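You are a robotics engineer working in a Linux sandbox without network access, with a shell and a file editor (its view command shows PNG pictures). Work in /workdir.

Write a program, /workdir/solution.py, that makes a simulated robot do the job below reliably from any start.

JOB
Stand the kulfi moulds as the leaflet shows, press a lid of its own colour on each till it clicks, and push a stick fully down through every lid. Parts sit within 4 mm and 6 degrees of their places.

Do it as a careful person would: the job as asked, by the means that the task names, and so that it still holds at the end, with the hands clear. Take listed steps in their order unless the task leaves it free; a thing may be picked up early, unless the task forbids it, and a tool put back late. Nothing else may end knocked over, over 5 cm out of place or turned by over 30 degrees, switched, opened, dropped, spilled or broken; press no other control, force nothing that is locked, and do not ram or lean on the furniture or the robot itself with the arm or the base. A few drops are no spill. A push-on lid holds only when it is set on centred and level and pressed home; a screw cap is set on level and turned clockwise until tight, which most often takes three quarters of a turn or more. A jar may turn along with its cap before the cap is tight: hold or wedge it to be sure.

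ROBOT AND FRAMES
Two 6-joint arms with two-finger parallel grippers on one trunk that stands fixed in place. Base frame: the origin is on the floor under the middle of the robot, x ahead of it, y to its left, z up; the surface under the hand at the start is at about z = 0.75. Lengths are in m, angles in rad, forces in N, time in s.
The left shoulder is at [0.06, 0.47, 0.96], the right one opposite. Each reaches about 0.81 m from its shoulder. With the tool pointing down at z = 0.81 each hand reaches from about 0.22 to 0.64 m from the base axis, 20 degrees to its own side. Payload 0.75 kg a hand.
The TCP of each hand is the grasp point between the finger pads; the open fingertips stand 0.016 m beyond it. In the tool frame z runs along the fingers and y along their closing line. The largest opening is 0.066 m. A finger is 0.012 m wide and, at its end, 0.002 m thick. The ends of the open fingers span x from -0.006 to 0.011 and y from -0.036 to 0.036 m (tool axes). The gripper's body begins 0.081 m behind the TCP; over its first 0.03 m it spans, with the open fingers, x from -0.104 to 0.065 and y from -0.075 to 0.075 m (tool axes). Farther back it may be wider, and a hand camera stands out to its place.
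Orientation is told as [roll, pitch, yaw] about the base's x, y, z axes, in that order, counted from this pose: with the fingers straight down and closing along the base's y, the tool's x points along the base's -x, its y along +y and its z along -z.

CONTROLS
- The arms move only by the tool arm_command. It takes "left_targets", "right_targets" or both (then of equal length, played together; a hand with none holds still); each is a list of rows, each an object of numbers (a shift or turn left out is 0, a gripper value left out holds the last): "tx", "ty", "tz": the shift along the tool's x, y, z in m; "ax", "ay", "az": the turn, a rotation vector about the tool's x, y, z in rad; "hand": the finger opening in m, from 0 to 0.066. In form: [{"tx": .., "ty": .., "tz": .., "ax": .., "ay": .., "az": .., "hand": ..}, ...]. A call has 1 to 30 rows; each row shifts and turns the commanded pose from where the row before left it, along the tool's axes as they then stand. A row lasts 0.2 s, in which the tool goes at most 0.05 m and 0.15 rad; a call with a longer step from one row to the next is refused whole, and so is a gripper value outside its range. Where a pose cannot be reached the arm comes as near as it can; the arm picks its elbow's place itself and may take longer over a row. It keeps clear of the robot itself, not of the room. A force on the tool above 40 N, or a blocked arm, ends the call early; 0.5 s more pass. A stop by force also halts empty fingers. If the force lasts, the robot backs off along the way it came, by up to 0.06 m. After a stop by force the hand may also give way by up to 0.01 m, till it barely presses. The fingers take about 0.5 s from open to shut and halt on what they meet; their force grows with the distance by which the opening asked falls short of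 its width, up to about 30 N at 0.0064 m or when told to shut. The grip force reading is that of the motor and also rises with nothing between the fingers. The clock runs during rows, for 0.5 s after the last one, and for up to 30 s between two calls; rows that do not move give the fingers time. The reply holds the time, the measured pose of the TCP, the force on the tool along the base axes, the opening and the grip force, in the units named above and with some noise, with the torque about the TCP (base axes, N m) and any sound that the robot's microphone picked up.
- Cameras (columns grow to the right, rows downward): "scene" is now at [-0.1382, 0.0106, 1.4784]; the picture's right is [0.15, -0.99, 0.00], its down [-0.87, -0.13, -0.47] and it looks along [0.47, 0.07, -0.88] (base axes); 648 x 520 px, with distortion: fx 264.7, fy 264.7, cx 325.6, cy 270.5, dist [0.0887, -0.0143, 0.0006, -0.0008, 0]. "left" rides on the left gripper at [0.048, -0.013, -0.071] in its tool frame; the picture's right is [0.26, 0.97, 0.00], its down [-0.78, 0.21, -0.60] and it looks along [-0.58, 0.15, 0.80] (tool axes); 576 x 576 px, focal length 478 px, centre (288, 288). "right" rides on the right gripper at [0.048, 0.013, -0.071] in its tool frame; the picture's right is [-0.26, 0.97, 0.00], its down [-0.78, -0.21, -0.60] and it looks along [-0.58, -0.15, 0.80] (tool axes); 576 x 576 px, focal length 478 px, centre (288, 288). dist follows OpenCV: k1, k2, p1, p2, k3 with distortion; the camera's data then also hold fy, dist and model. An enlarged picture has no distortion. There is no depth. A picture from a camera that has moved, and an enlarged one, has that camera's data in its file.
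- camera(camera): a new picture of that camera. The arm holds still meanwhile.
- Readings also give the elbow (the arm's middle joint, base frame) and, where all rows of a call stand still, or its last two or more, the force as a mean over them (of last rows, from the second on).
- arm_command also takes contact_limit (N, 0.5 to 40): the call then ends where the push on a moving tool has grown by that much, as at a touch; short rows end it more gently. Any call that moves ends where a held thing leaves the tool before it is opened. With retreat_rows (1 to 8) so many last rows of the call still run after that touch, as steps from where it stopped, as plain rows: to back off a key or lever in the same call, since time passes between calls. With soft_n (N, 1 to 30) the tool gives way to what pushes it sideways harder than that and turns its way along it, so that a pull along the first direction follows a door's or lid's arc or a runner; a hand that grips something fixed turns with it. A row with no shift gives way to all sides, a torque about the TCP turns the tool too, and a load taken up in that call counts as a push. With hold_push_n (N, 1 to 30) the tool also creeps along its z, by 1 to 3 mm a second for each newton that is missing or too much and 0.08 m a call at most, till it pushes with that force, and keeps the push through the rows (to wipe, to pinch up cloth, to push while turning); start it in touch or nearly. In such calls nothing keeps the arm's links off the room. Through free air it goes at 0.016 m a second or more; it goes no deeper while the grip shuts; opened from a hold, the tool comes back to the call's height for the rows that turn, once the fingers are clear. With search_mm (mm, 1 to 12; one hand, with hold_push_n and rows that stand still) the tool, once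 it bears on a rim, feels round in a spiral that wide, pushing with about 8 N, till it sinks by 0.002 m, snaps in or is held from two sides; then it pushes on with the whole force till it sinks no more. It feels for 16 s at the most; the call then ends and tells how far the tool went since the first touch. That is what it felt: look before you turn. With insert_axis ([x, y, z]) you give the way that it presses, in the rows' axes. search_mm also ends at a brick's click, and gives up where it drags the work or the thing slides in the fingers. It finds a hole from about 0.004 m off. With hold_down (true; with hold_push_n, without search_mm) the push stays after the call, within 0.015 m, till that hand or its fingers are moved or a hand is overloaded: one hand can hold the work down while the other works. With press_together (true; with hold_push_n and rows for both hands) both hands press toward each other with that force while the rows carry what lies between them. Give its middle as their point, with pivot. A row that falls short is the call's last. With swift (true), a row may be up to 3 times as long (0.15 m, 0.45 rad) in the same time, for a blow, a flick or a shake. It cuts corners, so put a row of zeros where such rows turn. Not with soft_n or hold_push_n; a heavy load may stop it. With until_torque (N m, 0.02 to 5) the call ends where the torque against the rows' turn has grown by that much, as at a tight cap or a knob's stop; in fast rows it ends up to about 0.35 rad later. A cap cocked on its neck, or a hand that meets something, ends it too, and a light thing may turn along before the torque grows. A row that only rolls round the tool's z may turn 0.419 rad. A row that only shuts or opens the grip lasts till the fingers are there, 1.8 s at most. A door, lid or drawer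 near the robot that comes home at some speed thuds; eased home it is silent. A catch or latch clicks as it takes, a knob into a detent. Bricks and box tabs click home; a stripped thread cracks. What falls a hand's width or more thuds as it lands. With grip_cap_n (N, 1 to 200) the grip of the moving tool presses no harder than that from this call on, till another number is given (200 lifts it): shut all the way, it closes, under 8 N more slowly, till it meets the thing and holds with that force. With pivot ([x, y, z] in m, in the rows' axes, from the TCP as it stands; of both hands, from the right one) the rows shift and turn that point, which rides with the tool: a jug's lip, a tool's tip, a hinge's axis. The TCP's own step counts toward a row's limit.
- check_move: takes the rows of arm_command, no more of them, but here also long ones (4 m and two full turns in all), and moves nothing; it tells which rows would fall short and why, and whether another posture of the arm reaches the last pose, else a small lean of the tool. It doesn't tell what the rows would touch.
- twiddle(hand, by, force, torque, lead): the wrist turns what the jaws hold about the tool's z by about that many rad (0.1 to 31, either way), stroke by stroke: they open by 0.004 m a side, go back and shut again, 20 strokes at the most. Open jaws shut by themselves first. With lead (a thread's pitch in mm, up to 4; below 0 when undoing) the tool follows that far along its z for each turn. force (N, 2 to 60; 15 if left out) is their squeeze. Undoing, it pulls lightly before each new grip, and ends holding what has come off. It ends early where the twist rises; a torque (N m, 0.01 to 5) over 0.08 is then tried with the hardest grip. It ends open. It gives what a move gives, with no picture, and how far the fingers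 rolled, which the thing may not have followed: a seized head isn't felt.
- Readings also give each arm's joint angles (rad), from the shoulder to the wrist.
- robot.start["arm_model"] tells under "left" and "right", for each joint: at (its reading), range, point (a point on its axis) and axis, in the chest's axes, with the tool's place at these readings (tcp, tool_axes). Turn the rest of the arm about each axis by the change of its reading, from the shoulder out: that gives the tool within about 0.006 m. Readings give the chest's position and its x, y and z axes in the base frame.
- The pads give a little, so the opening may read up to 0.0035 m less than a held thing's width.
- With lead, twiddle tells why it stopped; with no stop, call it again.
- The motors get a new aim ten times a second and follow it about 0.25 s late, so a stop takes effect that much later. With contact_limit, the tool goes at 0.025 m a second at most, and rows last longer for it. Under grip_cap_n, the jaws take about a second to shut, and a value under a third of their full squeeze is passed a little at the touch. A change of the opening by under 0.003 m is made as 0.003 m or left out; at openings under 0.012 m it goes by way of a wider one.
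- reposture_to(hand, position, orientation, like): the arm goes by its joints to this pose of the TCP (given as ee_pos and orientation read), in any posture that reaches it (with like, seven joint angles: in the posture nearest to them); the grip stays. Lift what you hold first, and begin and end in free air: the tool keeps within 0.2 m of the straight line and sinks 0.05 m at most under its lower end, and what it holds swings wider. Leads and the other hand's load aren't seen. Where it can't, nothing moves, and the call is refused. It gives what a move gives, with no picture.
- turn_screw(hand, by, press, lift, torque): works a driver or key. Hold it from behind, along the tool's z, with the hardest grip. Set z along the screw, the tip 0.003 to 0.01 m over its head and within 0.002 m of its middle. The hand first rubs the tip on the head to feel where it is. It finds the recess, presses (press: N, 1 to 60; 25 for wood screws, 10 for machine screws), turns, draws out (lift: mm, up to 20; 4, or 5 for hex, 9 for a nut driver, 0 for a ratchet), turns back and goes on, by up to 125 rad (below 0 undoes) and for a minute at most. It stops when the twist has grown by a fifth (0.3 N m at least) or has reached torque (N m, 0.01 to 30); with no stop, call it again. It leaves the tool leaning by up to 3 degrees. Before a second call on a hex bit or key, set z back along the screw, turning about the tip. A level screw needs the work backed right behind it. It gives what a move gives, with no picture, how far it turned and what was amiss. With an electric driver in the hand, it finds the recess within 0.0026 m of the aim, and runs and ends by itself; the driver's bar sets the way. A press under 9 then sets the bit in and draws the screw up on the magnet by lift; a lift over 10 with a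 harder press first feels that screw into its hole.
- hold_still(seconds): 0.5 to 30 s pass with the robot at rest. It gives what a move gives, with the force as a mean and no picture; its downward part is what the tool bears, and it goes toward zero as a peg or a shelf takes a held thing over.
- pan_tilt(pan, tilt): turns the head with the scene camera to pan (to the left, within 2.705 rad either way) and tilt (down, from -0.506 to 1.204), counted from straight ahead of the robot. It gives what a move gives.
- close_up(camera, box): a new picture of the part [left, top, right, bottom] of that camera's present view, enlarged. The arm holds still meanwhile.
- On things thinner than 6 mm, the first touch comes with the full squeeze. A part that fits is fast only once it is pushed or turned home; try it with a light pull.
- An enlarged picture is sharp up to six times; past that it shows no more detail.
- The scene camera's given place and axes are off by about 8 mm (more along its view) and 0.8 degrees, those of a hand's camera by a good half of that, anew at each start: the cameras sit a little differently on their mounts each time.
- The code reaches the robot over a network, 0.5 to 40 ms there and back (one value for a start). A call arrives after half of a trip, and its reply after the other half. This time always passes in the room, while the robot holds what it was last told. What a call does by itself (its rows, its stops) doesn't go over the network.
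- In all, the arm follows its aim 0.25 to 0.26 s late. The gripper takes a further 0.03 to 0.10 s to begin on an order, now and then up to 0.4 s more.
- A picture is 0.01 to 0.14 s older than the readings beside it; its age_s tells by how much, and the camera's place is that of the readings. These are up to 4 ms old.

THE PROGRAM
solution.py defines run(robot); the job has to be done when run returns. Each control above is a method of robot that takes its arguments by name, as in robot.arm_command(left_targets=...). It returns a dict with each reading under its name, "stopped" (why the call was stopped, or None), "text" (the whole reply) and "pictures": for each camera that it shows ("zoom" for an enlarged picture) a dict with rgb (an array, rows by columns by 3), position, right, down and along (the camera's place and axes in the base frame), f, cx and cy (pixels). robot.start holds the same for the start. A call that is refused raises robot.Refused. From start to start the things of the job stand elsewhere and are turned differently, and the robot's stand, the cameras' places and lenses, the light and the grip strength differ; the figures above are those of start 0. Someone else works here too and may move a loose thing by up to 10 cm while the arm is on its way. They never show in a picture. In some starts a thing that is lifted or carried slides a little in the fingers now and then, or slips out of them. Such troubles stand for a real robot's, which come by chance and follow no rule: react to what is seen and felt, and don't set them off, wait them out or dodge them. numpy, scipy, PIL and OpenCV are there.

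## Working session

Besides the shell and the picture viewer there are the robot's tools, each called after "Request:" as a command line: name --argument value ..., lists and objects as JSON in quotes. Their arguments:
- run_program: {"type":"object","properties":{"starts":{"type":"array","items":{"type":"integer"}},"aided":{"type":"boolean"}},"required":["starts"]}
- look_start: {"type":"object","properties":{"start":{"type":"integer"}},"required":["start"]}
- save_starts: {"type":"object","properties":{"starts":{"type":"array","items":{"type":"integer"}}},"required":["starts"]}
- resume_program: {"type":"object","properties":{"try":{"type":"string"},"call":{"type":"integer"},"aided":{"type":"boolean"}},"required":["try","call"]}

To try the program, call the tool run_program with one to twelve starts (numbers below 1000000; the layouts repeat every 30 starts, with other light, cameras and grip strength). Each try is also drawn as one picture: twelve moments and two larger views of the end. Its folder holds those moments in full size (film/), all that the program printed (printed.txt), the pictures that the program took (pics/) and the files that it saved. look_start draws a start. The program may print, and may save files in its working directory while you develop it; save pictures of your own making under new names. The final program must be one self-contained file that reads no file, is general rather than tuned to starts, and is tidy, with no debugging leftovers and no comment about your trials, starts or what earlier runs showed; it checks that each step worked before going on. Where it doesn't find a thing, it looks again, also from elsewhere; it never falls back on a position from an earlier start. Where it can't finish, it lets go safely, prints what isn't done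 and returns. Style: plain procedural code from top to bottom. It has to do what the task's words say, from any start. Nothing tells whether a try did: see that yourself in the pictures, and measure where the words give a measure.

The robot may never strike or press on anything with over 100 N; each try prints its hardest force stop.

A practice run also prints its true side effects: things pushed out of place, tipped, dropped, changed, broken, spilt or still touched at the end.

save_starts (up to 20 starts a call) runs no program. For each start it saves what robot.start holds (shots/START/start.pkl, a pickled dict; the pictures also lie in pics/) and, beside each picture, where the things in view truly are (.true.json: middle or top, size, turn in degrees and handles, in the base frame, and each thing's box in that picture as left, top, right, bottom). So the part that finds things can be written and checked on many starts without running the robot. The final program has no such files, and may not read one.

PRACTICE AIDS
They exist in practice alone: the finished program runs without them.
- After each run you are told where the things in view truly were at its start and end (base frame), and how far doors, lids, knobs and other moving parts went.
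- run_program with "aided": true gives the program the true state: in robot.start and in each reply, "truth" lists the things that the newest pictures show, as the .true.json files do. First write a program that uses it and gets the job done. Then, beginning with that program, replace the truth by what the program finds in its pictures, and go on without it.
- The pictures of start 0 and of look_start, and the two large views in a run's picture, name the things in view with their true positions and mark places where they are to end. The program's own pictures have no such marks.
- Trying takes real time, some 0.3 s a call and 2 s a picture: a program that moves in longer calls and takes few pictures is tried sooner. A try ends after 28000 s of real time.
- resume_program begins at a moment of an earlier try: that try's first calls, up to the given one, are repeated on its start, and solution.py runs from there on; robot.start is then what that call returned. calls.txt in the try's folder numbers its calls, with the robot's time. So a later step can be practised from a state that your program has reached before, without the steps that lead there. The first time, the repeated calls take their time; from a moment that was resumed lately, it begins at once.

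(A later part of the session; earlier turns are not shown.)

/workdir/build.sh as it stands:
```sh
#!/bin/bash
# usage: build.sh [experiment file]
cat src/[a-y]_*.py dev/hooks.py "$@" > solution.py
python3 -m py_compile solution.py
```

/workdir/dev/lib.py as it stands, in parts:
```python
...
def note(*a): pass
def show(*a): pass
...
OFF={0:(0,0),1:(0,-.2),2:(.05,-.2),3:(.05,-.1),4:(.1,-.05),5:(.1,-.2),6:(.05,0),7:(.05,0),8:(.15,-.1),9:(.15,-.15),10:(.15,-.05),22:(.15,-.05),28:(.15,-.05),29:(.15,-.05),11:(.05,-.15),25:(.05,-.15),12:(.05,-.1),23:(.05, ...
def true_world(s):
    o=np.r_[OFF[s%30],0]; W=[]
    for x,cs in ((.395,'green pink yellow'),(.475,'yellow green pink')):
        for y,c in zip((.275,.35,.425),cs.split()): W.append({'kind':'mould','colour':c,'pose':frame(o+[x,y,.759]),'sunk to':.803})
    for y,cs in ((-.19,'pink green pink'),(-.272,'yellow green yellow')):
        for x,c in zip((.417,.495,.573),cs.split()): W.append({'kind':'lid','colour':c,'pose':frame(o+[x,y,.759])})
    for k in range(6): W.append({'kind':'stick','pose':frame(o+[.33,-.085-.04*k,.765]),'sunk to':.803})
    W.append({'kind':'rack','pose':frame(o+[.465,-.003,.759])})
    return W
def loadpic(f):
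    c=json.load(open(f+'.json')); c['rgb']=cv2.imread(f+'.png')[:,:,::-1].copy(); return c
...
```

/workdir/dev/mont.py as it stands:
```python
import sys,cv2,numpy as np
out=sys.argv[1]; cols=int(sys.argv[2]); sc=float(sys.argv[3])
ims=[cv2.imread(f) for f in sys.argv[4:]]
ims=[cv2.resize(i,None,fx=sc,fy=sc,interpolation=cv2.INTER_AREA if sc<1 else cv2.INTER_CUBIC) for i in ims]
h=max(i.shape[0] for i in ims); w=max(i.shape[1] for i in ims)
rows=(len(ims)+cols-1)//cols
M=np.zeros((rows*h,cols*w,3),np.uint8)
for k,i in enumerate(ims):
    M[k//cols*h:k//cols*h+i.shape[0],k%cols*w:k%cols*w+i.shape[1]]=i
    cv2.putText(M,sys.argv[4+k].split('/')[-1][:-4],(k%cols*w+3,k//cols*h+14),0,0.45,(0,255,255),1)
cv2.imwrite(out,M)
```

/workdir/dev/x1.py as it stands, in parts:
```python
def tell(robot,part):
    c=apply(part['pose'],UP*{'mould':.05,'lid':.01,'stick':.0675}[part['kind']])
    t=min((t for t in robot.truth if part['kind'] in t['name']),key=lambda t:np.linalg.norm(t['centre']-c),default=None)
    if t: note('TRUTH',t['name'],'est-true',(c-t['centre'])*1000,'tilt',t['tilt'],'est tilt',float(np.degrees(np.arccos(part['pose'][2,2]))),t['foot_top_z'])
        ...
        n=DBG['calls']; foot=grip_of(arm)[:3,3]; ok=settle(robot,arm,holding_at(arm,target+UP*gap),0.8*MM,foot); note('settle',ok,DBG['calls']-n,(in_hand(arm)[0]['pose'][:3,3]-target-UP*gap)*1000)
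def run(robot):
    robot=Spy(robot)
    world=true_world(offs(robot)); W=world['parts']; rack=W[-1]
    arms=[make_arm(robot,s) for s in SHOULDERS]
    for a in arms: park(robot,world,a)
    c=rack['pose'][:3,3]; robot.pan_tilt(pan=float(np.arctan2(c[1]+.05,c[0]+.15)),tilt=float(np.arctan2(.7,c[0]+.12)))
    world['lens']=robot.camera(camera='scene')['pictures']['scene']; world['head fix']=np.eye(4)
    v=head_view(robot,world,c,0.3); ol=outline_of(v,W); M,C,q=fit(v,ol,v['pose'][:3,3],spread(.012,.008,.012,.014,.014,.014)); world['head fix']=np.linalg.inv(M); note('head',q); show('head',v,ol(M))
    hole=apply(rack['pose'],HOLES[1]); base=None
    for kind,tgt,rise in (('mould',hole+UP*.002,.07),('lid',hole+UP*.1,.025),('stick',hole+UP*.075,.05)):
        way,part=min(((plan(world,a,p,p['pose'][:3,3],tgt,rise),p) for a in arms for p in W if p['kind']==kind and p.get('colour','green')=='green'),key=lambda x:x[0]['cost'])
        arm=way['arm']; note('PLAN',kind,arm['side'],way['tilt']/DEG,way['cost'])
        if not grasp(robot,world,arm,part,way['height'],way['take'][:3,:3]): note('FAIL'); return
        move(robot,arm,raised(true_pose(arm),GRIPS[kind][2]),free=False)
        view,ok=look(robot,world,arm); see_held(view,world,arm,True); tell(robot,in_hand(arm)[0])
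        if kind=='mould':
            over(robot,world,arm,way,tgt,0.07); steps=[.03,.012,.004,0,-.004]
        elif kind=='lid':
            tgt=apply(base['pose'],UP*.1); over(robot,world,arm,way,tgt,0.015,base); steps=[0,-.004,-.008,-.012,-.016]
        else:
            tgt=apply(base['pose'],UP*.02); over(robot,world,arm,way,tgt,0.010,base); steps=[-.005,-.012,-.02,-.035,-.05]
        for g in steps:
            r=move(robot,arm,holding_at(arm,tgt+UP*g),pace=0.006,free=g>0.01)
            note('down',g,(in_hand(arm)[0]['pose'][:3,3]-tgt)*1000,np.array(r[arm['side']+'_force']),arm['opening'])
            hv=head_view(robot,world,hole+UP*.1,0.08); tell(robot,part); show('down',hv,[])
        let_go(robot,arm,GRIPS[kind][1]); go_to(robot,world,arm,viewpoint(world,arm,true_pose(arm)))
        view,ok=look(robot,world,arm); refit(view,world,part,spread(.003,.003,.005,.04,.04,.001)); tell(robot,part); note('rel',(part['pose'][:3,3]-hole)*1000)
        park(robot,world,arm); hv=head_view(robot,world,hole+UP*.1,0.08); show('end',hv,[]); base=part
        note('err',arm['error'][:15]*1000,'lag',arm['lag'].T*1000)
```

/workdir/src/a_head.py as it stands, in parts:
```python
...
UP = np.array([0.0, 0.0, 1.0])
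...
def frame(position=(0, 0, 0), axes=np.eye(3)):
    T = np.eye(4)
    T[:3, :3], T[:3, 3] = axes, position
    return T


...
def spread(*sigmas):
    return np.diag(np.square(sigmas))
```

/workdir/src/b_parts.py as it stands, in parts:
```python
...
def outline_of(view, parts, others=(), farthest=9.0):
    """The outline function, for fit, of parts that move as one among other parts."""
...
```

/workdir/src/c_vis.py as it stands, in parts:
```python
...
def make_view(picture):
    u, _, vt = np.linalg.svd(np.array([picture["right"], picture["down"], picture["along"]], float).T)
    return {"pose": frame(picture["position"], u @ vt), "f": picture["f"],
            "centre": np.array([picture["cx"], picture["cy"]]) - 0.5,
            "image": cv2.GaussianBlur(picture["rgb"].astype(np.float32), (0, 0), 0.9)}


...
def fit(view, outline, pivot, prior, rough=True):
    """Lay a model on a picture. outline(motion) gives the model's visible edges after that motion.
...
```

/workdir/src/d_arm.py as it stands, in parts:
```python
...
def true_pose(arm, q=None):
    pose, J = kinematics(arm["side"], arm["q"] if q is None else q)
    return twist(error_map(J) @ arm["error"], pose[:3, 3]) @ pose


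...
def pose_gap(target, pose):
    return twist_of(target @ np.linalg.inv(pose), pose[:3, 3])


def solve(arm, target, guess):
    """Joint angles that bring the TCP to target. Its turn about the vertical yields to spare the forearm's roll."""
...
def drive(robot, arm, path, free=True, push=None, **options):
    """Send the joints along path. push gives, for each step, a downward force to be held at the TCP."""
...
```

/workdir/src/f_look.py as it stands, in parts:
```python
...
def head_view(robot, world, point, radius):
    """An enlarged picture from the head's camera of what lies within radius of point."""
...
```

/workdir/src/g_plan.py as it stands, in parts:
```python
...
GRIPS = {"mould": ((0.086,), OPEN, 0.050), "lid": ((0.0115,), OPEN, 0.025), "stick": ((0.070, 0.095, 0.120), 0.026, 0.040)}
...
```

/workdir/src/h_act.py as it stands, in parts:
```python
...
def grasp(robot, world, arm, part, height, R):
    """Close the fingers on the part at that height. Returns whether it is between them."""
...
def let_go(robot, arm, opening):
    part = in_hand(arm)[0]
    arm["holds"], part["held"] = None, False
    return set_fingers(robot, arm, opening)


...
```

```bash
cd /workdir/runs/013_start0; cat log.txt | cut -c1-210; ls *.jpg | tr '\n' ' '
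```

```text
[5] head 0.8446
[5] PLAN mould left 20 0.6684
[8] mount left [ 3.0 1.0 -5.9 1.8 4.3 -0.3] 1
[9] look l 200 0.875 [ -1.3 -0.5 -0.0 25.4 -19.4 -40.1] [0.1 0.2 0.2]
[9] refit mould 106 0.8679 [-0.0 0.1 0.1 -0.8 0.5 0.0] [0.1 0.1 0.2 3.7 4.1 1.0]
[12] look l 139 0.8201 [-0.3 -0.3 -0.4 -0.4 -1.4 -1.8] [0.1 0.1 0.1]
[12] refit mould 109 0.7798 [-0.0 -0.0 0.0 0.0 -1.4 0.0] [0.1 0.1 0.1 2.7 2.8 1.0]
[14] pre-close [-0.3 0.7 -0.6]
[15] closed 0.0448 29.7
[17] look l 49 0.9388 [ 0.2 0.1 0.2 -0.1 -1.5 0.2] [1.2 0.9 0.9]
[17] held True 110 0.8273 [ 0.2 -0.3 0.2 -0.2 -1.3 0.1] [ 0.1 0.1 0.1 2.5 2.0 30.7]
[17] TRUTH green kulfi mould est-true [-0.6 0.1 0.0] tilt 1 est tilt 0.6886 [0.806, 0.907]
[19] look l 82 0.878 [-4.3 -1.7 0.7 -0.9 -1.9 -3.1] [0.5 0.5 0.4]
[19] held True 110 0.8182 [-0.0 0.0 -0.0 -0.2 0.3 -0.0] [ 0.1 0.1 0.1 1.8 1.7 30.5]
[20] held False 75 0.7733 [-0.4 0.4 -0.3 -3.2 -3.7 0.3] [ 0.3 0.2 0.2 2.5 2.4 30.6]
[20] TRUTH green kulfi mould est-true [ 2.6 0.0 -1.0] tilt 1 est tilt 0.8978 [0.825, 0.926]
[20] grip [-0.4 -0.0 -0.1 -1.0 -0.3 -0.4]
[23] settle True 3 [-0.4 -0.1 0.2]
[24] look l 99 0.8788 [-0.4 0.0 0.7 0.1 -1.8 0.2] [0.4 0.5 0.3]
[24] held True 110 0.7818 [ 0.0 -0.0 -0.0 0.0 0.2 0.1] [ 0.1 0.1 0.1 1.5 1.3 30.4]
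[25] held False 72 0.8056 [ 0.3 -0.2 0.2 2.5 2.4 -0.5] [ 0.2 0.1 0.2 2.1 1.9 30.5]
[25] TRUTH green kulfi mould est-true [ 2.9 -0.2 -1.1] tilt 1 est tilt 0.3613 [0.832, 0.933]
[25] grip [-0.4 -0.0 -0.1 -1.0 0.0 -0.1]
[25] settle True 0 [-0.4 0.0 -0.1]
[26] down 0.03 [ 2.2 -1.8 32.6] [ 0.0 -1.2 3.3] 0.0448
[27] TRUTH green kulfi mould est-true [ 2.8 -0.6 -1.4] tilt 0 est tilt 0.4722 [0.795, 0.895]
[28] down 0.012 [ 1.1 -0.0 12.6] [ 2.4 -1.8 2.3] 0.0448
[29] TRUTH green kulfi mould est-true [ 2.7 0.2 -1.4] tilt 0 est tilt 0.4732 [0.775, 0.875]
[30] down 0.004 [-1.6 1.6 4.5] [-1.6 -0.1 2.5] 0.0448
[31] TRUTH green kulfi mould est-true [ 2.6 -0.4 -1.5] tilt 0 est tilt 0.2147 [0.767, 0.867]
[32] down 0 [-1.4 1.1 0.6] [-7.4 10.0 0.5] 0.0448
[33] TRUTH green kulfi mould est-true [ 2.9 -0.0 -1.4] tilt 1 est tilt 0.3725 [0.763, 0.863]
[34] down -0.004 [ 0.9 -0.1 -0.5] [ 2.4 -2.0 5.8] 0.0448
[35] TRUTH green kulfi mould est-true [ 2.7 0.1 -1.5] tilt 0 est tilt 0.2807 [0.762, 0.862]
[38] look l 323 0.774 [-0.4 0.6 -0.0 -5.3 0.6 -2.9] [0.1 0.1 0.2]
[38] refit mould 104 0.8173 [-0.1 0.0 0.1 6.0 -3.1 0.0] [0.1 0.1 0.2 5.6 5.4 1.0]
[38] TRUTH green kulfi mould est-true [ 2.8 -0.6 -1.5] tilt 0 est tilt 0.4221 [0.762, 0.862]
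[38] rel [1.1 0.5 1.5]
[40] err [ 8.8 -0.1  3.2 -23.3  5.1 -20.3  3.3  0.2 -0.1  1.5  0.0 -0.7  0.3  0.8  2.7] lag [[-1.9 1.1 -8.8 5.1 -1.0 -2.7]
 [ 4.3 12.4 7.7 1.1 1.7 3.4]]
[40] PLAN lid right 28 1.749
[43] mount right [-4.9 -0.3 9.8 -0.6 1.1 -4.3] 1
[44] look r 395 0.8684 [ -2.6  7.2 -0.6 -16.3 -10.0 27.2] [0.1 0.1 0.2]
[44] refit lid 127 0.7874 [ 0.1 0.0 -0.2 -1.6 0.1 0.0] [0.2 0.1 0.3 6.5 5.4 1.0]
[47] look r 355 0.8254 [-0.2 1.0 0.0 1.1 0.9 1.3] [0.1 0.1 0.1]
[47] refit lid 126 0.8333 [-0.0 -0.0 0.1 1.0 -4.7 0.0] [0.2 0.1 0.2 5.3 4.7 1.0]
[51] pre-close [0.3 1.1 0.3]
[52] closed 0.0518 29.8
[54] look r 131 0.9008 [-0.2 -0.1 0.2 -2.1 -1.2 -1.3] [0.5 0.5 0.4]
[54] held True 107 0.8318 [-0.6 -0.3 -0.2 1.5 0.6 0.4] [ 0.2 0.1 0.2 5.8 5.3 31.5]
[54] TRUTH green kulfi lid est-true [ 0.7 -0.0 0.3] tilt 0 est tilt 0.6144 [0.783, 0.803]
[56] look r 76 0.7273 [ -3.1 -2.5 -0.7 -4.2 -14.0 -27.3] [0.2 0.4 0.6]
[56] refit mould 39 0.5641 [-0.0 0.1 -0.1 7.2 1.2 0.0] [ 0.2 0.4 0.8 11.6 15.7 1.0]
[56] held True 107 0.7383 [-0.0 -0.0 0.0 -0.6 -0.4 0.3] [ 0.1 0.1 0.1 3.6 4.1 31.0]
[57] held False 0 0 [0.0 0.0 0.0 0.0 0.0 0.0] [ 0.3 0.4 0.6 5.1 5.7 31.4]
[57] TRUTH green kulfi lid est-true [3.3 0.4 0.4] tilt 1 est tilt 1.365 [0.875, 0.896]
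[57] grip [ 0.7 -0.0 -0.2 -1.1 0.3 -0.1]
[64] settle False 7 [ 2.6 -1.7 0.2]
[65] look r 115 0.6754 [ 1.1 0.7 -0.5 -3.8 -7.2 -6.3] [0.3 0.2 0.5]
[65] refit mould 48 0.617 [-0.6 -0.3 0.4 -7.8 12.2 0.0] [ 0.3 0.3 0.7 9.3 11.1 1.0]
[65] held True 107 0.7477 [-0.0 -0.0 0.0 -0.1 -0.1 0.1] [ 0.1 0.1 0.1 2.9 3.2 30.8]
[66] held False 0 0 [0.0 0.0 0.0 0.0 0.0 0.0] [ 0.3 0.3 0.5 3.7 4.1 30.9]
[66] TRUTH green kulfi lid est-true [ 2.7 -0.1 0.3] tilt 1 est tilt 0.1933 [0.875, 0.896]
[66] grip [ 0.7 -0.0 -0.2 -1.1 0.3 -0.2]
[71] settle True 5 [ 0.6 -0.0 -0.8]
[72] down 0 [ 0.3 -0.9 -0.3] [-0.9 -1.7 2.9] 0.0518
[73] TRUTH green kulfi lid est-true [2.0 0.1 0.3] tilt 0 est tilt 0.1144 [0.86, 0.88]
[74] down -0.004 [ 0.8 -0.0 -2.6] [-11.2 -19.0 -0.6] 0.0518
[75] TRUTH green kulfi lid est-true [ 2.5 -0.0 -0.0] tilt 0 est tilt 0.1197 [0.858, 0.878]
[76] down -0.008 [ 0.2 0.4 -7.4] [2.7 3.7 3.4] 0.0518
[77] TRUTH green kulfi lid est-true [ 2.9 -0.7 0.1] tilt 0 est tilt 0.3497 [0.853, 0.873]
[78] down -0.012 [ 0.7 0.3 -9.0] [ -7.9 -15.7  2.0] 0.0518
[79] TRUTH green kulfi lid est-true [ 2.4 -0.7 0.5] tilt 1 est tilt 0.2646 [0.851, 0.872]
[80] down -0.016 [ 1.1 2.3 -9.0] [ -7.6 -14.1  4.1] 0.0518
[81] TRUTH green kulfi lid est-true [ 2.7 -0.8 0.5] tilt 1 est tilt 0.7845 [0.85, 0.872]
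[84] look r 276 0.5435 [-0.2 -0.3 -2.8 3.7 -8.4 2.7] [0.2 0.3 0.3]
[84] look r 280 0.6201 [ -0.0  0.1 -3.3  4.5 -10.9  2.6] [0.2 0.3 0.3]
[84] refit lid 127 0.874 [ -1.1 -2.0  1.7 -13.6 24.5  0.0] [0.2 0.2 0.2 5.6 5.8 1.0]
[84] TRUTH green kulfi lid est-true [ 1.5 -0.8 2.1] tilt 0 est tilt 0.95 [0.851, 0.871]
[84] rel [-0.7 0.2 94.1]
[86] err [ -8.6 -2.1  7.1 37.5 -1.3 -15.2  4.5 -3.9  2.0  0.9  0.1  4.0  0.3 21.4 11.0] lag [[ 13.5  5.3 -16.7 -15.4 10.9 14.7]
 [ 4.3 12.1  7.5  2.0  2.3  7.0]]
[86] PLAN stick left 20 0.01832
[89] look l 696 0.7011 [ 1.5 -0.5 -1.3 2.9 -0.0 2.8] [0.1 0.2 0.1]
[89] refit stick 74 0.8649 [-0.1 0.1 0.1 1.9 -0.1 -0.0] [ 0.8 1.1 0.4 14.2 10.8 1.0]
[92] look l 223 0.7309 [ 0.6 -0.5 -0.4 -1.6 -2.3 -0.9] [0.4 0.5 0.6]
[92] refit stick 58 0.7759 [-1.5 2.0 0.0 9.7 8.4 0.0] [ 0.7 1.1 1.0 14.3 10.4 1.0]
[97] pre-close [ 0.7 0.2 -0.0]
[98] closed 0.0043 30
[100] look l 56 0.8571 [-0.0 -0.7 -0.6 -3.2 -2.1 0.3] [0.5 0.7 0.6]
[100] held True 38 0.8947 [ 0.2 -1.3 -0.0 -7.9 -16.2  1.7] [ 0.7 0.9 1.5 25.4 20.2 30.8]
[100] TRUTH bamboo stick est-true [-1.4 1.9 0.0] tilt 1 est tilt 0.4492 [0.803, 0.938]
[102] look l 241 0.7261 [-1.9 0.7 0.6 0.0 -1.2 -2.7] [0.4 0.5 0.4]
[102] refit lid 37 0.5676 [-0.2 1.6 -0.3 3.9 6.0 -0.0] [ 0.5 0.5 0.9 17.5 15.8 1.0]
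[102] held True 38 0.9211 [-0.2 0.2 0.0 6.1 9.0 1.3] [ 0.9 0.6 1.5 16.7 25.0 29.2]
[103] held False 32 0.7188 [ 0.7 -0.8 0.2 -5.0 -8.3 1.8] [ 0.7 0.3 1.5 6.9 10.5 29.3]
[103] TRUTH bamboo stick est-true [ 2.0 -0.0 -0.6] tilt 1 est tilt 1.041 [0.884, 1.02]
[103] grip [ -1.7 -0.2  0.6 -11.7 -14.4 -0.1]
[108] settle True 5 [-0.2 0.6 0.0]
[109] look l 252 0.7619 [-0.3 -0.0 0.5 0.9 -1.1 0.9] [0.3 0.2 0.3]
[109] refit lid 48 0.5208 [-0.3 -0.2 -0.1 2.5 -3.1 -0.0] [ 0.5 0.3 0.9 13.6 14.6 1.0]
[109] held True 37 0.6757 [-0.0 0.0 0.0 0.1 0.2 -4.0] [ 0.5 0.4 1.5 6.7 10.2 27.5]
[110] held False 32 0.75 [ 0.2 -0.1 0.0 1.4 2.0 -0.4] [ 0.5 0.2 1.5 5.3 8.2 27.5]
[110] TRUTH bamboo stick est-true [ 1.8 0.3 -1.6] tilt 0 est tilt 0.2774 [0.884, 1.019]
[110] grip [ -1.9 -0.2  0.7 -9.5 -11.7  3.7]
[111] settle True 1 [ 0.1 -0.2 1.1]
[112] down -0.005 [ 0.5 0.0 -5.3] [ 0.6 -0.4 3.6] 0.0043
[113] TRUTH bamboo stick est-true [ 2.4 0.4 -1.6] tilt 0 est tilt 0.2924 [0.869, 1.004]
[114] down -0.012 [ 0.3  0.1 -12.1] [ 0.4 -2.0 3.4] 0.0043
[115] TRUTH bamboo stick est-true [ 2.1 -0.5 -1.4] tilt 0 est tilt 0.3056 [0.863, 0.998]
[116] down -0.02 [ 0.5 -0.2 -20.1] [ 0.3 -2.3 3.4] 0.0043
[117] TRUTH bamboo stick est-true [ 1.3 0.3 -1.4] tilt 0 est tilt 0.3127 [0.854, 0.99]
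[118] down -0.035 [ -0.2  0.6 -34.7] [ 1.6 -2.1 4.0] 0.0043
[119] TRUTH bamboo stick est-true [ 1.6 0.1 -1.1] tilt 0 est tilt 0.3309 [0.84, 0.975]
[120] down -0.05 [ -0.1  0.7 -49.0] [ 1.4 -0.5 3.7] 0.0043
[121] TRUTH bamboo stick est-true [ 1.8 0.2 -1.4] tilt 0 est tilt 0.2508 [0.825, 0.961]
[124] look l 326 0.6871 [ 0.4 0.4 -0.0 -0.8 2.4 -1.3] [0.3 0.2 0.3]
[124] refit stick 60 0.4754 [-3.3 2.8 -9.7 3.9 4.0 0.0] [ 1.6 1.2 2.2 22.2 29.0 1.0]
[124] TRUTH bamboo stick est-true [ 0.8 1.2 42.6] tilt 0 est tilt 0.2508 [0.782, 0.917]
[124] rel [-1.0 2.3 65.1]
[126] err [ 6.0 -0.4  3.1 -23.6  5.7 -22.9  4.2  1.2  0.2  0.9 -0.6 -0.4  1.6  0.6  2.6] lag [[ -5.6  1.3 -8.2  6.7  2.6 -10.7]
 [ 4.5 14.3  8.9  1.3  1.3  3.3]]
d0005_01_head.jpg d0009_02_look.jpg d0009_03_refit.jpg d0012_04_look.jpg d0012_05_refit.jpg d0017_06_look.jpg d0017_07_held.jpg d0019_08_look.jpg d0019_09_held.jpg d0020_10_held.jpg d0024_11_look.jpg d0024_12_held.jpg d0025_13_held.jpg d0027_14_down.jpg d0029_15_down.jpg d0031_16_down.jpg d0033_17_down.jpg d0035_18_down.jpg d0038_19_look.jpg d0038_20_refit.jpg d0040_21_end.jpg d0044_22_look.jpg d0044_23_refit.jpg d0047_24_look.jpg d0047_25_refit.jpg d0054_26_look.jpg d0054_27_held.jpg d0056_28_look.jpg d0056_29_refit.jpg d0056_30_held.jpg d0057_31_held.jpg d0065_32_look.jpg d0065_33_refit.jpg d0065_34_held.jpg d0066_35_held.jpg d0073_36_down.jpg d0075_37_down.jpg d0077_38_down.jpg d0079_39_down.jpg d0081_40_down.jpg d0084_41_look.jpg d0084_42_refit.jpg d0086_43_end.jpg d0089_44_look.jpg d0089_45_refit.jpg d0092_46_look.jpg d0092_47_refit.jpg d0100_48_look.jpg d0100_49_held.jpg d0102_50_look.jpg d0102_51_refit.jpg d0102_52_held.jpg d0103_53_held.jpg d0109_54_look.jpg d0109_55_refit.jpg d0109_56_held.jpg d0110_57_held.jpg d0113_58_down.jpg d0115_59_down.jpg d0117_60_down.jpg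 d0119_61_down.jpg d0121_62_down.jpg d0124_63_look.jpg d0124_64_refit.jpg d0126_65_end.jpg 
```

```bash
cd /workdir/runs/013_start0; python3 ../../dev/mont.py ../../pics/m1.png 4 0.6 d0019_08* d0020_10* d0038_19* d0054_27* d0056_28* d0057_31* d0081* d0084_41* d0102_50* d0103* d0124_63* d0126*
```

```text
(no output)
```

View /workdir/pics/m1.png

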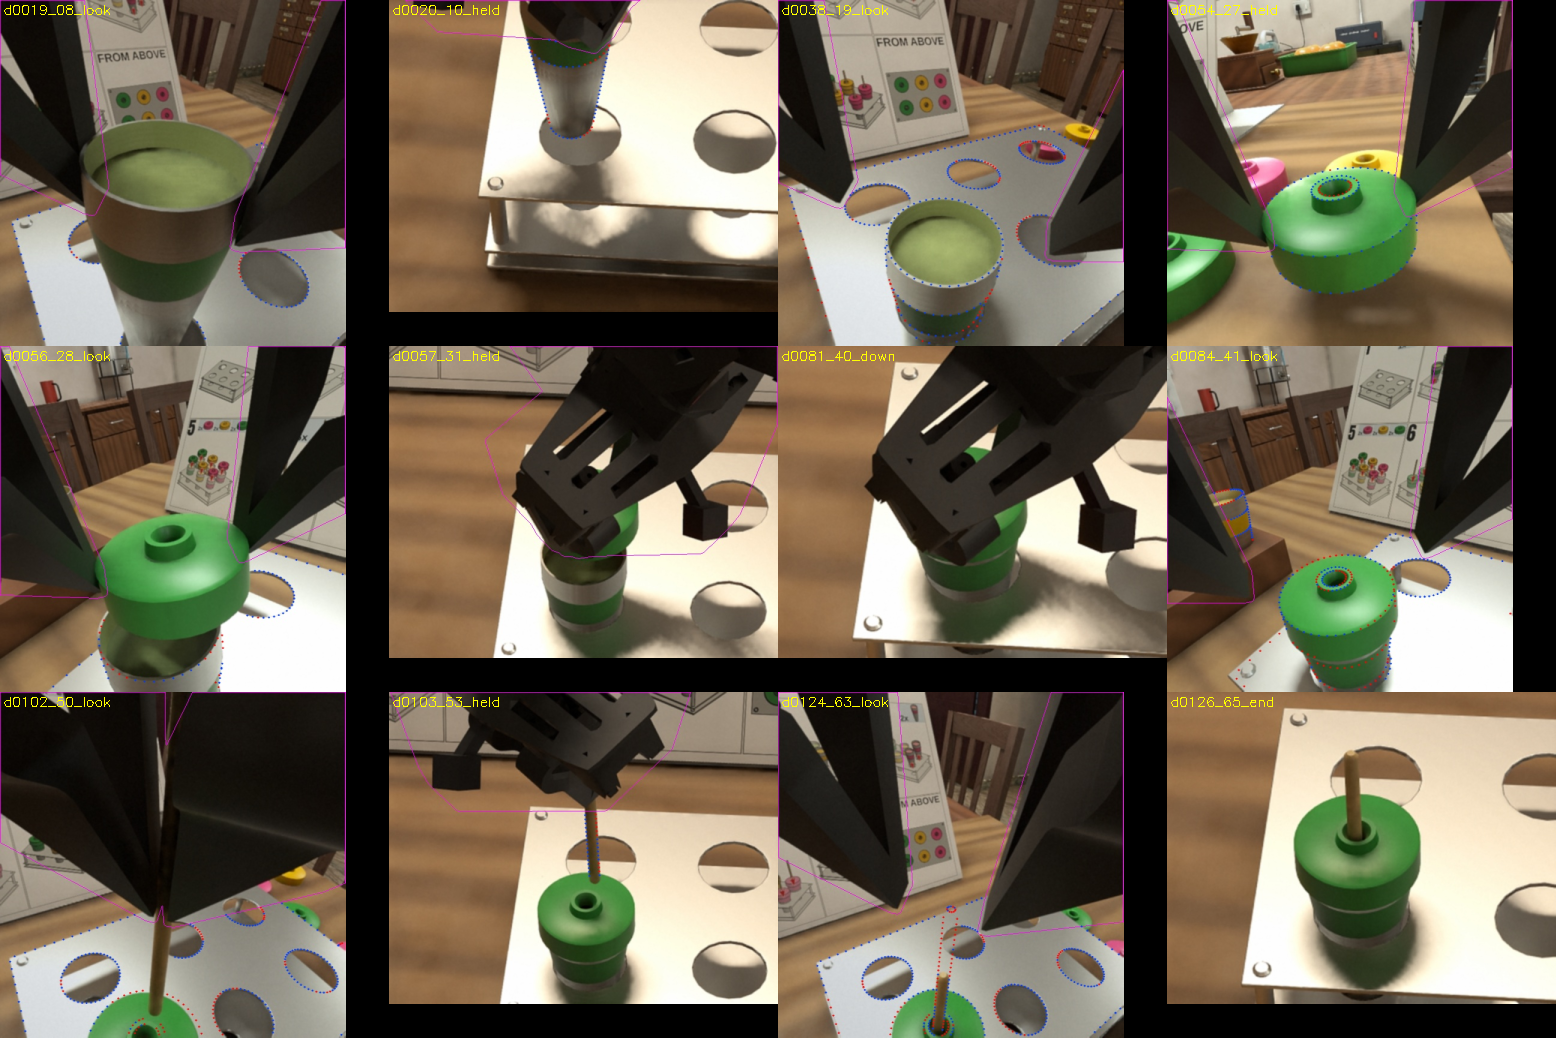

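```bash
cd /workdir; sed -i 's/o+\[.465,-.003,.759\]/o+[.4625,-.0025,.759]/' dev/hooks.py dev/lib.py; python3 - <<'E'
s=open('dev/x1.py').read()
s=s.replace("steps=[.03,.012,.004,0,-.004]","steps=[.012,0]").replace("hole+UP*.002,.07","hole+UP*.003,.07").replace("steps=[0,-.004,-.008,-.012,-.016]","steps=[-.002,-.012]").replace("steps=[-.005,-.012,-.02,-.035,-.05]","steps=[-.012,-.05]")
s=s.replace("        let_go(robot,arm,GRIPS[kind][1]);","""        if kind=='lid': ramp(robot,world,arm,part,hole)
        let_go(robot,arm,GRIPS[kind][1])
        if kind=='stick':
            part['pose']=frame(np.r_[base['pose'][:2,3],.782]); part['sunk to']=.873
            if grasp(robot,world,arm,part,.127,true_pose(arm)[:3,:3]): ramp(robot,world,arm,part,hole); let_go(robot,arm,.026)
       """)
s=s.replace("def run(robot):","""def ramp(robot,world,arm,part,hole):
    p0=true_pose(arm); q0=arm['q']; F0=0
    for F in (4,8,12,16,20,25,30):
        r=drive(robot,arm,[q0]*4,free=False,push=[F0+(F-F0)/2,F,F,F]); F0=F
        hv=head_view(robot,world,hole+UP*.1,0.08); show('push',hv,[])
        note('push',F,pose_gap(true_pose(arm),p0)*1000,np.array(r[arm['side']+'_force']),arm['opening']); tell(robot,part)
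        if r['stopped']: break
    drive(robot,arm,[q0]*3,free=False,push=[F0/2,0,0]); note('relax',pose_gap(true_pose(arm),p0)*1000)
def run(robot):""")
open('dev/x2.py','w').write(s)
E
./build.sh dev/x2.py
```

```text
(no output)
```

Request:
run_program --starts '[0,8]' --aided true

```text
start 0: the program ran to its end; ended at 163 s after 140 calls; force stops 0; side effects: none; picture: runs/014_start0/film.png
truly, at the start (base frame, m): green kulfi mould middle [0.475, 0.35, 0.809], turned -90.0 degrees; bamboo stick middle [0.33, -0.085, 0.832], turned -90.0 degrees; green kulfi mould middle [0.395, 0.275, 0.809], turned -90.0 degrees; bamboo stick middle [0.33, -0.125, 0.832], turned -90.0 degrees; yellow kulfi mould middle [0.395, 0.425, 0.809], turned -90.0 degrees; bamboo stick middle [0.33, -0.165, 0.832], turned -90.0 degrees; yellow kulfi mould middle [0.475, 0.275, 0.809], turned -90.0 degrees; bamboo stick middle [0.33, -0.205, 0.832], turned -90.0 degrees; pink kulfi mould middle [0.475, 0.425, 0.809], turned -90.0 degrees; bamboo stick middle [0.33, -0.245, 0.832], turned -90.0 degrees; pink kulfi mould middle [0.395, 0.35, 0.809], turned -90.0 degrees; bamboo stick middle [0.33, -0.285, 0.832], turned -90.0 degrees; green kulfi lid middle [0.495, -0.19, 0.769], turned 0.0 degrees; green kulfi lid middle [0.495, -0.272, 0.769], turned 0.0 degrees; yellow kulfi lid middle [0.573, -0.272, 0.769], turned 0.0 degrees; yellow kulfi lid middle [0.417, -0.272, 0.769], turned -90.0 degrees
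truly, at the end (base frame, m): green kulfi mould middle [0.475, 0.35, 0.809], turned -90.0 degrees; bamboo stick middle [0.468, 0.174, 0.762], turned 37.0 degrees; green kulfi mould middle [0.415, 0.053, 0.812], turned -49.0 degrees; bamboo stick middle [0.33, -0.125, 0.832], turned -90.0 degrees; yellow kulfi mould middle [0.395, 0.425, 0.809], turned -90.0 degrees; bamboo stick middle [0.33, -0.165, 0.832], turned -90.0 degrees; yellow kulfi mould middle [0.475, 0.275, 0.809], turned -90.0 degrees; bamboo stick middle [0.33, -0.205, 0.832], turned -90.0 degrees; pink kulfi mould middle [0.475, 0.425, 0.809], turned -90.0 degrees; bamboo stick middle [0.33, -0.245, 0.832], turned -90.0 degrees; pink kulfi mould middle [0.395, 0.35, 0.809], turned -90.0 degrees; bamboo stick middle [0.33, -0.285, 0.832], turned -90.0 degrees; green kulfi lid middle [0.495, -0.19, 0.769], turned 0.0 degrees; green kulfi lid middle [0.415, 0.053, 0.86], turned 54.0 degrees; yellow kulfi lid middle [0.573, -0.272, 0.769], turned 0.0 degrees; yellow kulfi lid middle [0.417, -0.272, 0.769], turned -90.0 degrees

start 8: the program ran to its end; ended at 164 s after 134 calls; force stops 0; side effects: none; picture: runs/014_start8/film.png
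truly, at the start (base frame, m): green kulfi mould middle [0.625, 0.25, 0.809], turned -90.0 degrees; bamboo stick middle [0.48, -0.185, 0.832], turned -90.0 degrees; green kulfi mould middle [0.545, 0.175, 0.809], turned -90.0 degrees; bamboo stick middle [0.48, -0.225, 0.832], turned -90.0 degrees; yellow kulfi mould middle [0.545, 0.325, 0.809], turned -90.0 degrees; bamboo stick middle [0.48, -0.265, 0.832], turned -90.0 degrees; yellow kulfi mould middle [0.625, 0.175, 0.809], turned -90.0 degrees; bamboo stick middle [0.48, -0.305, 0.832], turned -90.0 degrees; pink kulfi mould middle [0.625, 0.325, 0.809], turned -90.0 degrees; bamboo stick middle [0.48, -0.345, 0.832], turned -90.0 degrees; pink kulfi mould middle [0.545, 0.25, 0.809], turned -90.0 degrees; bamboo stick middle [0.48, -0.385, 0.832], turned -90.0 degrees; green kulfi lid middle [0.645, -0.29, 0.769], turned 0.0 degrees; green kulfi lid middle [0.645, -0.372, 0.769], turned 0.0 degrees; yellow kulfi lid middle [0.723, -0.372, 0.769], turned 0.0 degrees; yellow kulfi lid middle [0.567, -0.372, 0.769], turned -90.0 degrees
truly, at the end (base frame, m): green kulfi mould middle [0.625, 0.25, 0.809], turned -90.0 degrees; bamboo stick middle [0.48, -0.184, 0.832], turned -90.0 degrees; green kulfi mould middle [0.572, -0.025, 0.812], turned -165.0 degrees; bamboo stick middle [0.48, -0.224, 0.832], turned -90.0 degrees; yellow kulfi mould middle [0.545, 0.325, 0.809], turned -90.0 degrees; bamboo stick middle [0.48, -0.264, 0.832], turned -90.0 degrees; yellow kulfi mould middle [0.625, 0.175, 0.809], turned -90.0 degrees; bamboo stick middle [0.48, -0.304, 0.832], turned -90.0 degrees; pink kulfi mould middle [0.625, 0.325, 0.809], turned -90.0 degrees; bamboo stick middle [0.48, -0.344, 0.832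], turned -90.0 degrees; pink kulfi mould middle [0.545, 0.25, 0.809], turned -90.0 degrees; bamboo stick middle [0.639, 0.077, 0.762], turned 97.0 degrees; green kulfi lid middle [0.645, -0.29, 0.769], turned 0.0 degrees; green kulfi lid middle [0.572, -0.025, 0.86], turned 30.0 degrees; yellow kulfi lid middle [0.723, -0.372, 0.769], turned 0.0 degrees; yellow kulfi lid middle [0.567, -0.372, 0.769], turned -90.0 degrees
```

```bash
cd /workdir/runs; for s in 0 8; do echo == $s; sed -n '/PLAN lid/,$p' 014_start$s/log.txt | grep -v -e ' look ' -e ' held ' -e ' grip ' | sed 's/TRUTH.*est-true/T/; s/est tilt [0-9.]*//' | cut -c1-150 | awk '/ T /{printf "  %s\n",$0;next}{print}' | sed -n '7,60p'; done
```

```text
== 0
  [53] T [ 0.3 -0.5 0.2] tilt 1  [0.781, 0.802]
[55] refit mould 46 0.4565 [-0.0 0.1 -0.4 5.3 0.7 -0.0] [ 0.2 0.4 0.8 12.6 10.6 1.0]
  [56] T [ 1.4 2.6 -0.6] tilt 1  [0.875, 0.897]
[63] settle True 7 [ 1.0 -0.3 -1.1]
[64] refit mould 56 0.5893 [-0.3 0.1 0.1 -6.1 -7.5 0.0] [ 0.4 0.4 0.8 9.3 11.0 1.0]
  [65] T [ 1.6 2.0 -0.4] tilt 1  [0.878, 0.899]
[69] settle True 4 [ 0.1 -0.1 0.5]
[70] down -0.002 [1.4 0.0 1.8] [0.6 3.2 4.4] 0.0518
  [71] T [1.6 1.6 0.0] tilt 1  [0.865, 0.886]
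[72] down -0.012 [ 2.1 -0.2 -9.0] [2.5 3.1 3.1] 0.0518
  [73] T [ 2.4 2.3 -0.7] tilt 1  [0.854, 0.876]
[75] push 4 [-1.2 -1.0 -3.1 -2.8 5.0 -0.7] [-2.2 -1.4 4.9] 0.0518
  [75] T [3.4 3.3 2.3] tilt 1  [0.851, 0.872]
[77] push 8 [-2.7 -1.3 -3.5 -7.3 12.3 1.4] [-6.2 -8.8 5.9] 0.0518
  [77] T [4.4 3.3 3.3] tilt 2  [0.85, 0.872]
[79] push 12 [-2.7 -1.4 -3.6 -7.4 14.5 -3.5] [ 0.0 -0.1 9.6] 0.0518
  [79] T [5.4 3.3 3.3] tilt 2  [0.85, 0.873]
[81] push 16 [-3.4 -1.4 -3.7 -9.0 18.9 0.9] [ 4.6 10.1 15.6] 0.0518
  [81] T [5.4 3.3 3.3] tilt 2  [0.85, 0.873]
[83] push 20 [ -4.3 -1.8 -4.1 -11.3 27.9 -7.6] [ 5.8 10.1 17.4] 0.0518
  [83] T [6.4 3.3 3.3] tilt 3  [0.85, 0.873]
[85] push 25 [ -5.7 -3.5 -7.6 -17.7 36.6 -7.8] [ 3.9 6.0 20.9] 0.0518
  [85] T [7.4 3.3 3.3] tilt 3  [0.849, 0.873]
[87] push 30 [-11.3 -18.8 -35.7 -91.9 81.7 -6.5] [-1.5 -3.1 0.7] 0
  [87] T [-3.6 -7.7 3.3] tilt 5  [0.849, 0.874]
[88] relax [ -3.6 -6.5 -24.3 -42.1 16.3 -0.8]
[91] refit lid 40 0.275 [-9.5 7.6 -0.1 14.9 -6.3 0.0] [ 0.7 1.2 2.6 25.8 26.3 1.0]
  [91] T [-11.4 -18.6 -20.0] tilt 0  [0.85, 0.87]
[91] rel [-1.0 -8.5 71.0]
[93] err [ -8.0  1.0  5.9 36.7  0.2 -13.0  4.4 -2.7  3.1  1.0  1.3  0.5 -8.5  8.6  9.0] lag [[ 13.7  8.4 -12.6 -14.0 11.5 12.0]
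 [ 4.9 13.9  4.4  2.3  1.3  6.7]]
[93] PLAN stick left 20 0.02437
[96] refit stick 74 0.7973 [-0.4 0.5 0.1 1.7 0.6 -0.0] [ 0.8 1.1 0.3 13.9 10.8 1.0]
[99] refit stick 58 0.7241 [-1.2 1.4 0.0 7.0 5.4 0.0] [ 0.8 1.0 1.0 14.0 10.7 1.0]
[106] pre-close [-0.5 0.7 0.3]
[107] closed 0.0043 29.7
  [109] T [-1.2 -8.6 -4.5] tilt 0  [0.801, 0.937]
[111] refit lid 13 0 [0.0 0.0 0.0 0.0 0.0 0.0] [ 2.0 2.0 1.0 20.0 20.0 1.0]
  [112] T [-12.4 -10.7 -1.0] tilt 1  [0.868, 1.003]
[119] settle False 7 [-2.9 -5.6 4.0]
[120] refit lid 6 0 [0.0 0.0 0.0 0.0 0.0 0.0] [ 2.0 2.0 1.0 20.0 20.0 1.0]
  [121] T [-11.3 -11.6 -1.8] tilt 15  [0.867, 1.0]
[128] settle False 7 [-1.1 -3.0 2.8]
[129] down -0.012 [ 5.1 23.4 -31.2] [ 1.1 -2.2 3.9] 0.0043
  [130] T [-12.3 -11.2 -2.9] tilt 40  [0.835, 0.944]
[131] down -0.05 [ 13.6 35.8 -65.9] [2.1 4.8 7.0] 0.0043
  [132] T [-12.1 -10.3 -2.6] tilt 43  [0.802, 0.906]
[138] refit stick 40 0.2105 [-0.8 -0.8 -0.0 -2.4 2.4 -0.0] [ 2.2 2.2 5.0 33.0 32.9 1.0]
  [138] T [ -45.5 -107.0  87.5] tilt 90  [0.758, 0.766]
[138] rel [-1.0 -8.5 23.0]
[140] err [ 6.5  1.1  1.8 -26.4  5.7 -24.3  2.4  1.0  0.6 -6.4 -6.4 -0.5 -1.8  0.5 34.7] lag [[-4.2 6.3 -1.2 7.4 3.2 -8.2]
 [ 6.7 16.2 9.6 2.6 2.3 3.6]]
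== 8
  [47] T [ 0.1 -0.1 0.0] tilt 0  [0.78, 0.8]
[49] refit mould 35 0.6 [-0.2 -0.1 -0.1 -5.9 4.4 0.0] [ 0.3 0.2 0.5 10.5 10.5 1.0]
  [50] T [3.5 1.7 0.0] tilt 1  [0.873, 0.894]
[57] settle True 7 [-0.3 1.3 1.4]
[58] refit mould 33 0.4375 [-0.0 -0.0 0.0 1.4 1.8 -0.0] [ 0.3 0.3 0.7 12.2 15.8 1.0]
  [59] T [ 3.6 2.0 -0.5] tilt 1  [0.878, 0.9]
[62] settle True 3 [0.3 0.4 1.1]
[63] down -0.002 [ 0.2 -0.5 1.5] [1.4 2.7 3.4] 0.0513
  [64] T [ 3.3 2.2 -0.7] tilt 2  [0.863, 0.884]
[65] down -0.012 [ 0.6 -0.6 -9.9] [1.6 3.0 3.8] 0.0513
  [66] T [ 3.7 2.1 -0.2] tilt 2  [0.851, 0.873]
[68] push 4 [-0.3 -0.2 -0.9 6.8 -2.9 0.5] [8.3 9.0 6.0] 0.0513
  [68] T [3.7 2.1 0.8] tilt 1  [0.851, 0.872]
[70] push 8 [-0.9 -1.0 -1.1 5.0 6.2 -4.8] [-1.7 -1.0 9.9] 0.0513
  [70] T [4.7 3.1 0.8] tilt 1  [0.851, 0.872]
[72] push 12 [-1.2 -1.8 -0.9 1.2 9.8 -6.2] [10.9 9.2 13.6] 0.0513
  [72] T [4.7 3.1 0.8] tilt 1  [0.85, 0.872]
[74] push 16 [-1.2 -2.5 -0.9 -1.4 16.3 -1.4] [-2.3 -2.1 18.0] 0.0513
  [74] T [4.7 4.1 0.8] tilt 2  [0.85, 0.872]
[76] push 20 [-2.1 -3.7 -1.4 -7.7 23.2 -3.9] [ 6.6 4.2 21.1] 0.051
  [76] T [5.7 5.1 0.8] tilt 2  [0.85, 0.872]
[77]   >> None ['heard: snap']
[78] push 25 [-2.8 -4.5 -2.7 -7.1 31.5 -6.3] [ 4.2 1.7 22.5] 0.051
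  [78] T [5.7 5.1 1.8] tilt 3  [0.849, 0.872]
[80] push 30 [-3.2 -4.9 -2.8 -9.6 34.8 -6.4] [ 4.0 0.8 28.6] 0.0507
  [80] T [6.7 5.1 1.8] tilt 3  [0.849, 0.872]
[81] relax [ -2.0 -0.8 -3.4 -13.3 11.9 -5.5]
[84] refit lid 115 0.7652 [ 0.1 -0.0 0.0 -2.1 -5.1 0.0] [0.2 0.2 0.2 7.3 5.8 1.0]
  [84] T [ 0.7 0.1 -1.6] tilt 0  [0.85, 0.87]
[84] rel [-0.8 -0.6 89.4]
[86] err [-13.3 -2.8  4.8 62.9 -17.4 30.5  0.0 -6.6  1.2 -0.6  1.4  0.6 -2.5  0.7  2.9] lag [[-12.6 -10.1 -1.5 14.3  0.0 -8.0]
 [ 5.1 13.2  5.4  1.4  1.1  3.5]]
[86] PLAN stick right 50 4.886
[89] refit stick 62 0.6452 [-0.4 -0.3 0.0 2.2 1.9 -0.0] [ 1.9 0.4 1.0 4.8 19.5 1.0]
[92] refit stick 62 0.9194 [-2.5 0.2 0.0 -3.4 12.9 0.0] [ 1.4 0.1 1.0 2.3 18.4 1.0]
[99] pre-close [ 0.4 -0.3 0.0]
[100] closed 0.0042 29.7
  [102] T [-2.0 -1.2 -0.2] tilt 0  [0.809, 0.944]
[105] refit lid 0 0 [0.0 0.0 0.0 0.0 0.0 0.0] [ 2.0 2.0 1.0 20.0 20.0 1.0]
  [106] T [-3.4 -0.2 -0.6] tilt 0  [0.871, 1.006]
[113] settle True 7 [ 0.6 -0.1 -0.1]
[114] refit lid 0 0 [0.0 0.0 0.0 0.0 0.0 0.0] [ 2.0 2.0 1.0 20.0 20.0 1.0]
  [115] T [-2.3 0.2 -0.2] tilt 3  [0.879, 1.014]
[122] settle True 7 [0.1 1.1 1.3]
[123] down -0.012 [3.5 3.5 0.8] [-1.6 -0.8 7.9] 0.0042
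  [124] T [-3.0 0.4 -0.3] tilt 3  [0.87, 1.005]
[125] down -0.05 [16.0 13.3 -1.2] [ 3.6 3.2 18.4] 0.0045
  [126] T [-3.6 -0.1 -2.7] tilt 8  [0.869, 1.004]
[127]   >> None ['heard: thud']
[130] refit stick 40 0.275 [ 0.9 1.4 1.6 0.9 -0.2 -0.0] [ 1.5 1.0 0.5 17.5 18.9 1.0]
[132] refit stick 40 0.3 [ 2.5 -1.0 16.2 -5.8 -5.7 -0.0] [ 2.4 1.7 0.9 29.1 35.6 1.0]
  [132] T [ -66.3 -102.1  87.5] tilt 90  [0.758, 0.766]
[132] rel [-0.8 -0.6 23.0]
[134] err [-14.8 -3.1  3.0 73.3 -20.0 23.5 -0.3 -7.3  0.2  0.3 -0.3  0.3  6.1 -6.3 -3.8] lag [[ -3.2 -2.1 -5.8 35.9  2.1 -13.8]
```

```bash
cd /workdir; python3 dev/mont.py pics/m1.png 2 1 runs/008_start5/pics/008_zoom.png runs/008_start28/pics/008_zoom.png
```

```text
(no output)
```

View /workdir/pics/m1.png

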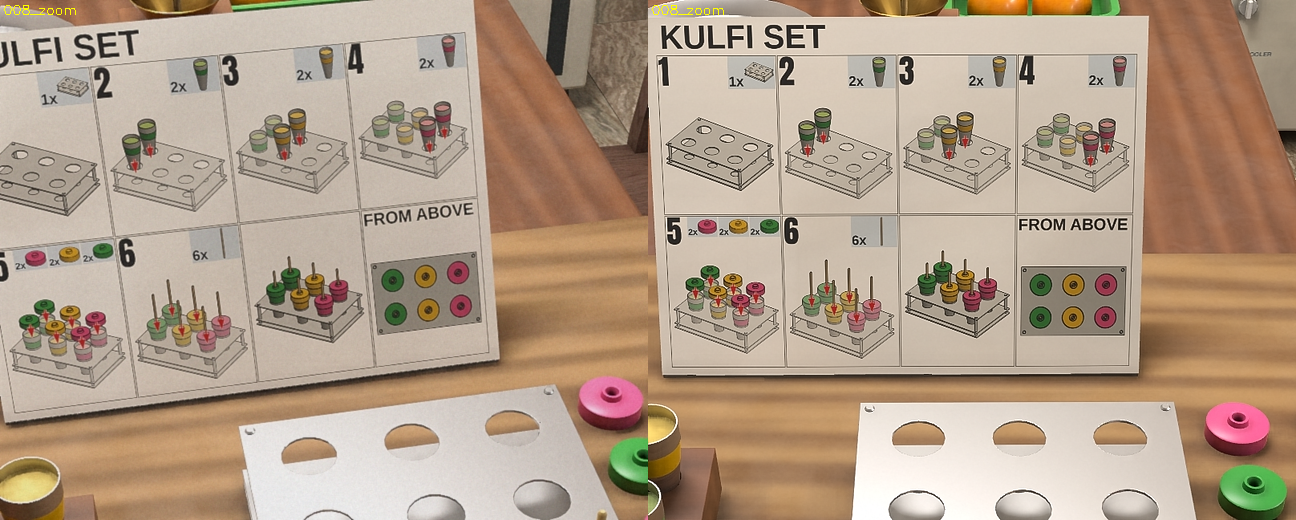

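```bash
cd /workdir/dev; cat > t7.py <<'E'
from lib import *
px={5:[(499,359),(472,-2),(6,423),(392,280),(425,276),(458,272),(395,314),(428,310),(461,307)],28:[(491,374),(500,16),(15,375),(393,284),(425,284.5),(458,285),(393,317),(425,317.5),(458,318)]}
def ray(v,u): d=v['pose'][:3,:3]@np.r_[(np.array(u)-v['centre'])/v['f'],1]; return v['pose'][:3,3],d/np.linalg.norm(d)
def onz(v,u,z): o,d=ray(v,u); return o+d*(z-o[2])/d[2]
R={};VV={}
for s in (0,5,28):
  W=true_world(s); fs=sorted(glob.glob(f'/workdir/runs/008_start{s}/pics/*zoom.png')); vs=[make_view(loadpic(f[:-4])) for f in fs]
  for v in vs:
    ol=outline_of(v,W); M,C,q=fit(v,ol,v['pose'][:3,3],spread(.01,.01,.01,.012,.012,.012)); v['pose']=frame(-np.r_[OFF[s],0])@np.linalg.inv(M)@v['pose']
    if v is vs[1]: keep=M
  vs[3]['pose']=frame(-np.r_[OFF[s],0])@np.linalg.inv(keep)@make_view(loadpic(fs[3][:-4]))['pose']; VV[s]=vs
for k in range(9):
  A=0;b=0
  for s in px: o,d=ray(VV[s][3],px[s][k]); P=np.eye(3)-np.outer(d,d); A=A+P; b=b+P@o
  print(k,np.linalg.solve(A,b),[onz(VV[s][3],px[s][k],.759)[:2] for s in px] if k in (0,2) else '')
v=VV[0][1]; print('stick block',[onz(v,u,.80)[:2] for u in [(145,346),(143,422),(556,451),(535,372)]],[onz(v,u,.759)[:2] for u in [(144,461),(540,484)]])
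v=VV[0][2]; print('mould block',[onz(v,u,.80)[:2] for u in [(157,354),(506,372),(548,201)]],[onz(v,u,.759)[:2] for u in [(180,394),(513,410),(556,246)]])
for s in VV:
  W=true_world(0); v=VV[s][1]; M,C,q=fit(v,outline_of(v,W[-1:],W[:-1]),W[-1]['pose'][:3,3],spread(.003,.003,.0001,.0001,.0001,.01)); print('rack',(M@W[-1]['pose'])[:3,3],q)
pickle.dump(VV,open('/tmp/VV.pkl','wb'))
E
python3 t7.py
```

```text
0 [ 0.6554 -0.1174  0.7579] [array([ 0.6543, -0.117 ]), array([ 0.6538, -0.1171])]
1 [ 0.797  -0.1135  1.0223] 
2 [0.6497 0.3045 0.7605] [array([0.651 , 0.3048]), array([0.652, 0.305])]
3 [ 0.6941 -0.0288  0.827 ] 
4 [ 0.6899 -0.0564  0.8299] 
5 [ 0.6902 -0.0853  0.8295] 
6 [ 0.6827 -0.0295  0.7997] 
7 [ 0.6782 -0.0573  0.8029] 
8 [ 0.6775 -0.0863  0.8026] 
stick block [array([ 0.3594, -0.0637]), array([ 0.3034, -0.0617]), array([ 0.3005, -0.3044]), array([ 0.3564, -0.3032])] [array([ 0.3007, -0.0662]), array([ 0.3018, -0.3082])]
mould block [array([0.362 , 0.4648]), array([0.3627, 0.2348]), array([0.5128, 0.2359])] [array([0.3595, 0.4632]), array([0.3615, 0.2368]), array([0.5065, 0.2348])]
rack [ 0.4626 -0.0027  0.759 ] 0.9919028340080972
rack [ 0.4626 -0.0027  0.759 ] 0.9880478087649402
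rack [ 0.4626 -0.0028  0.759 ] 0.992
```

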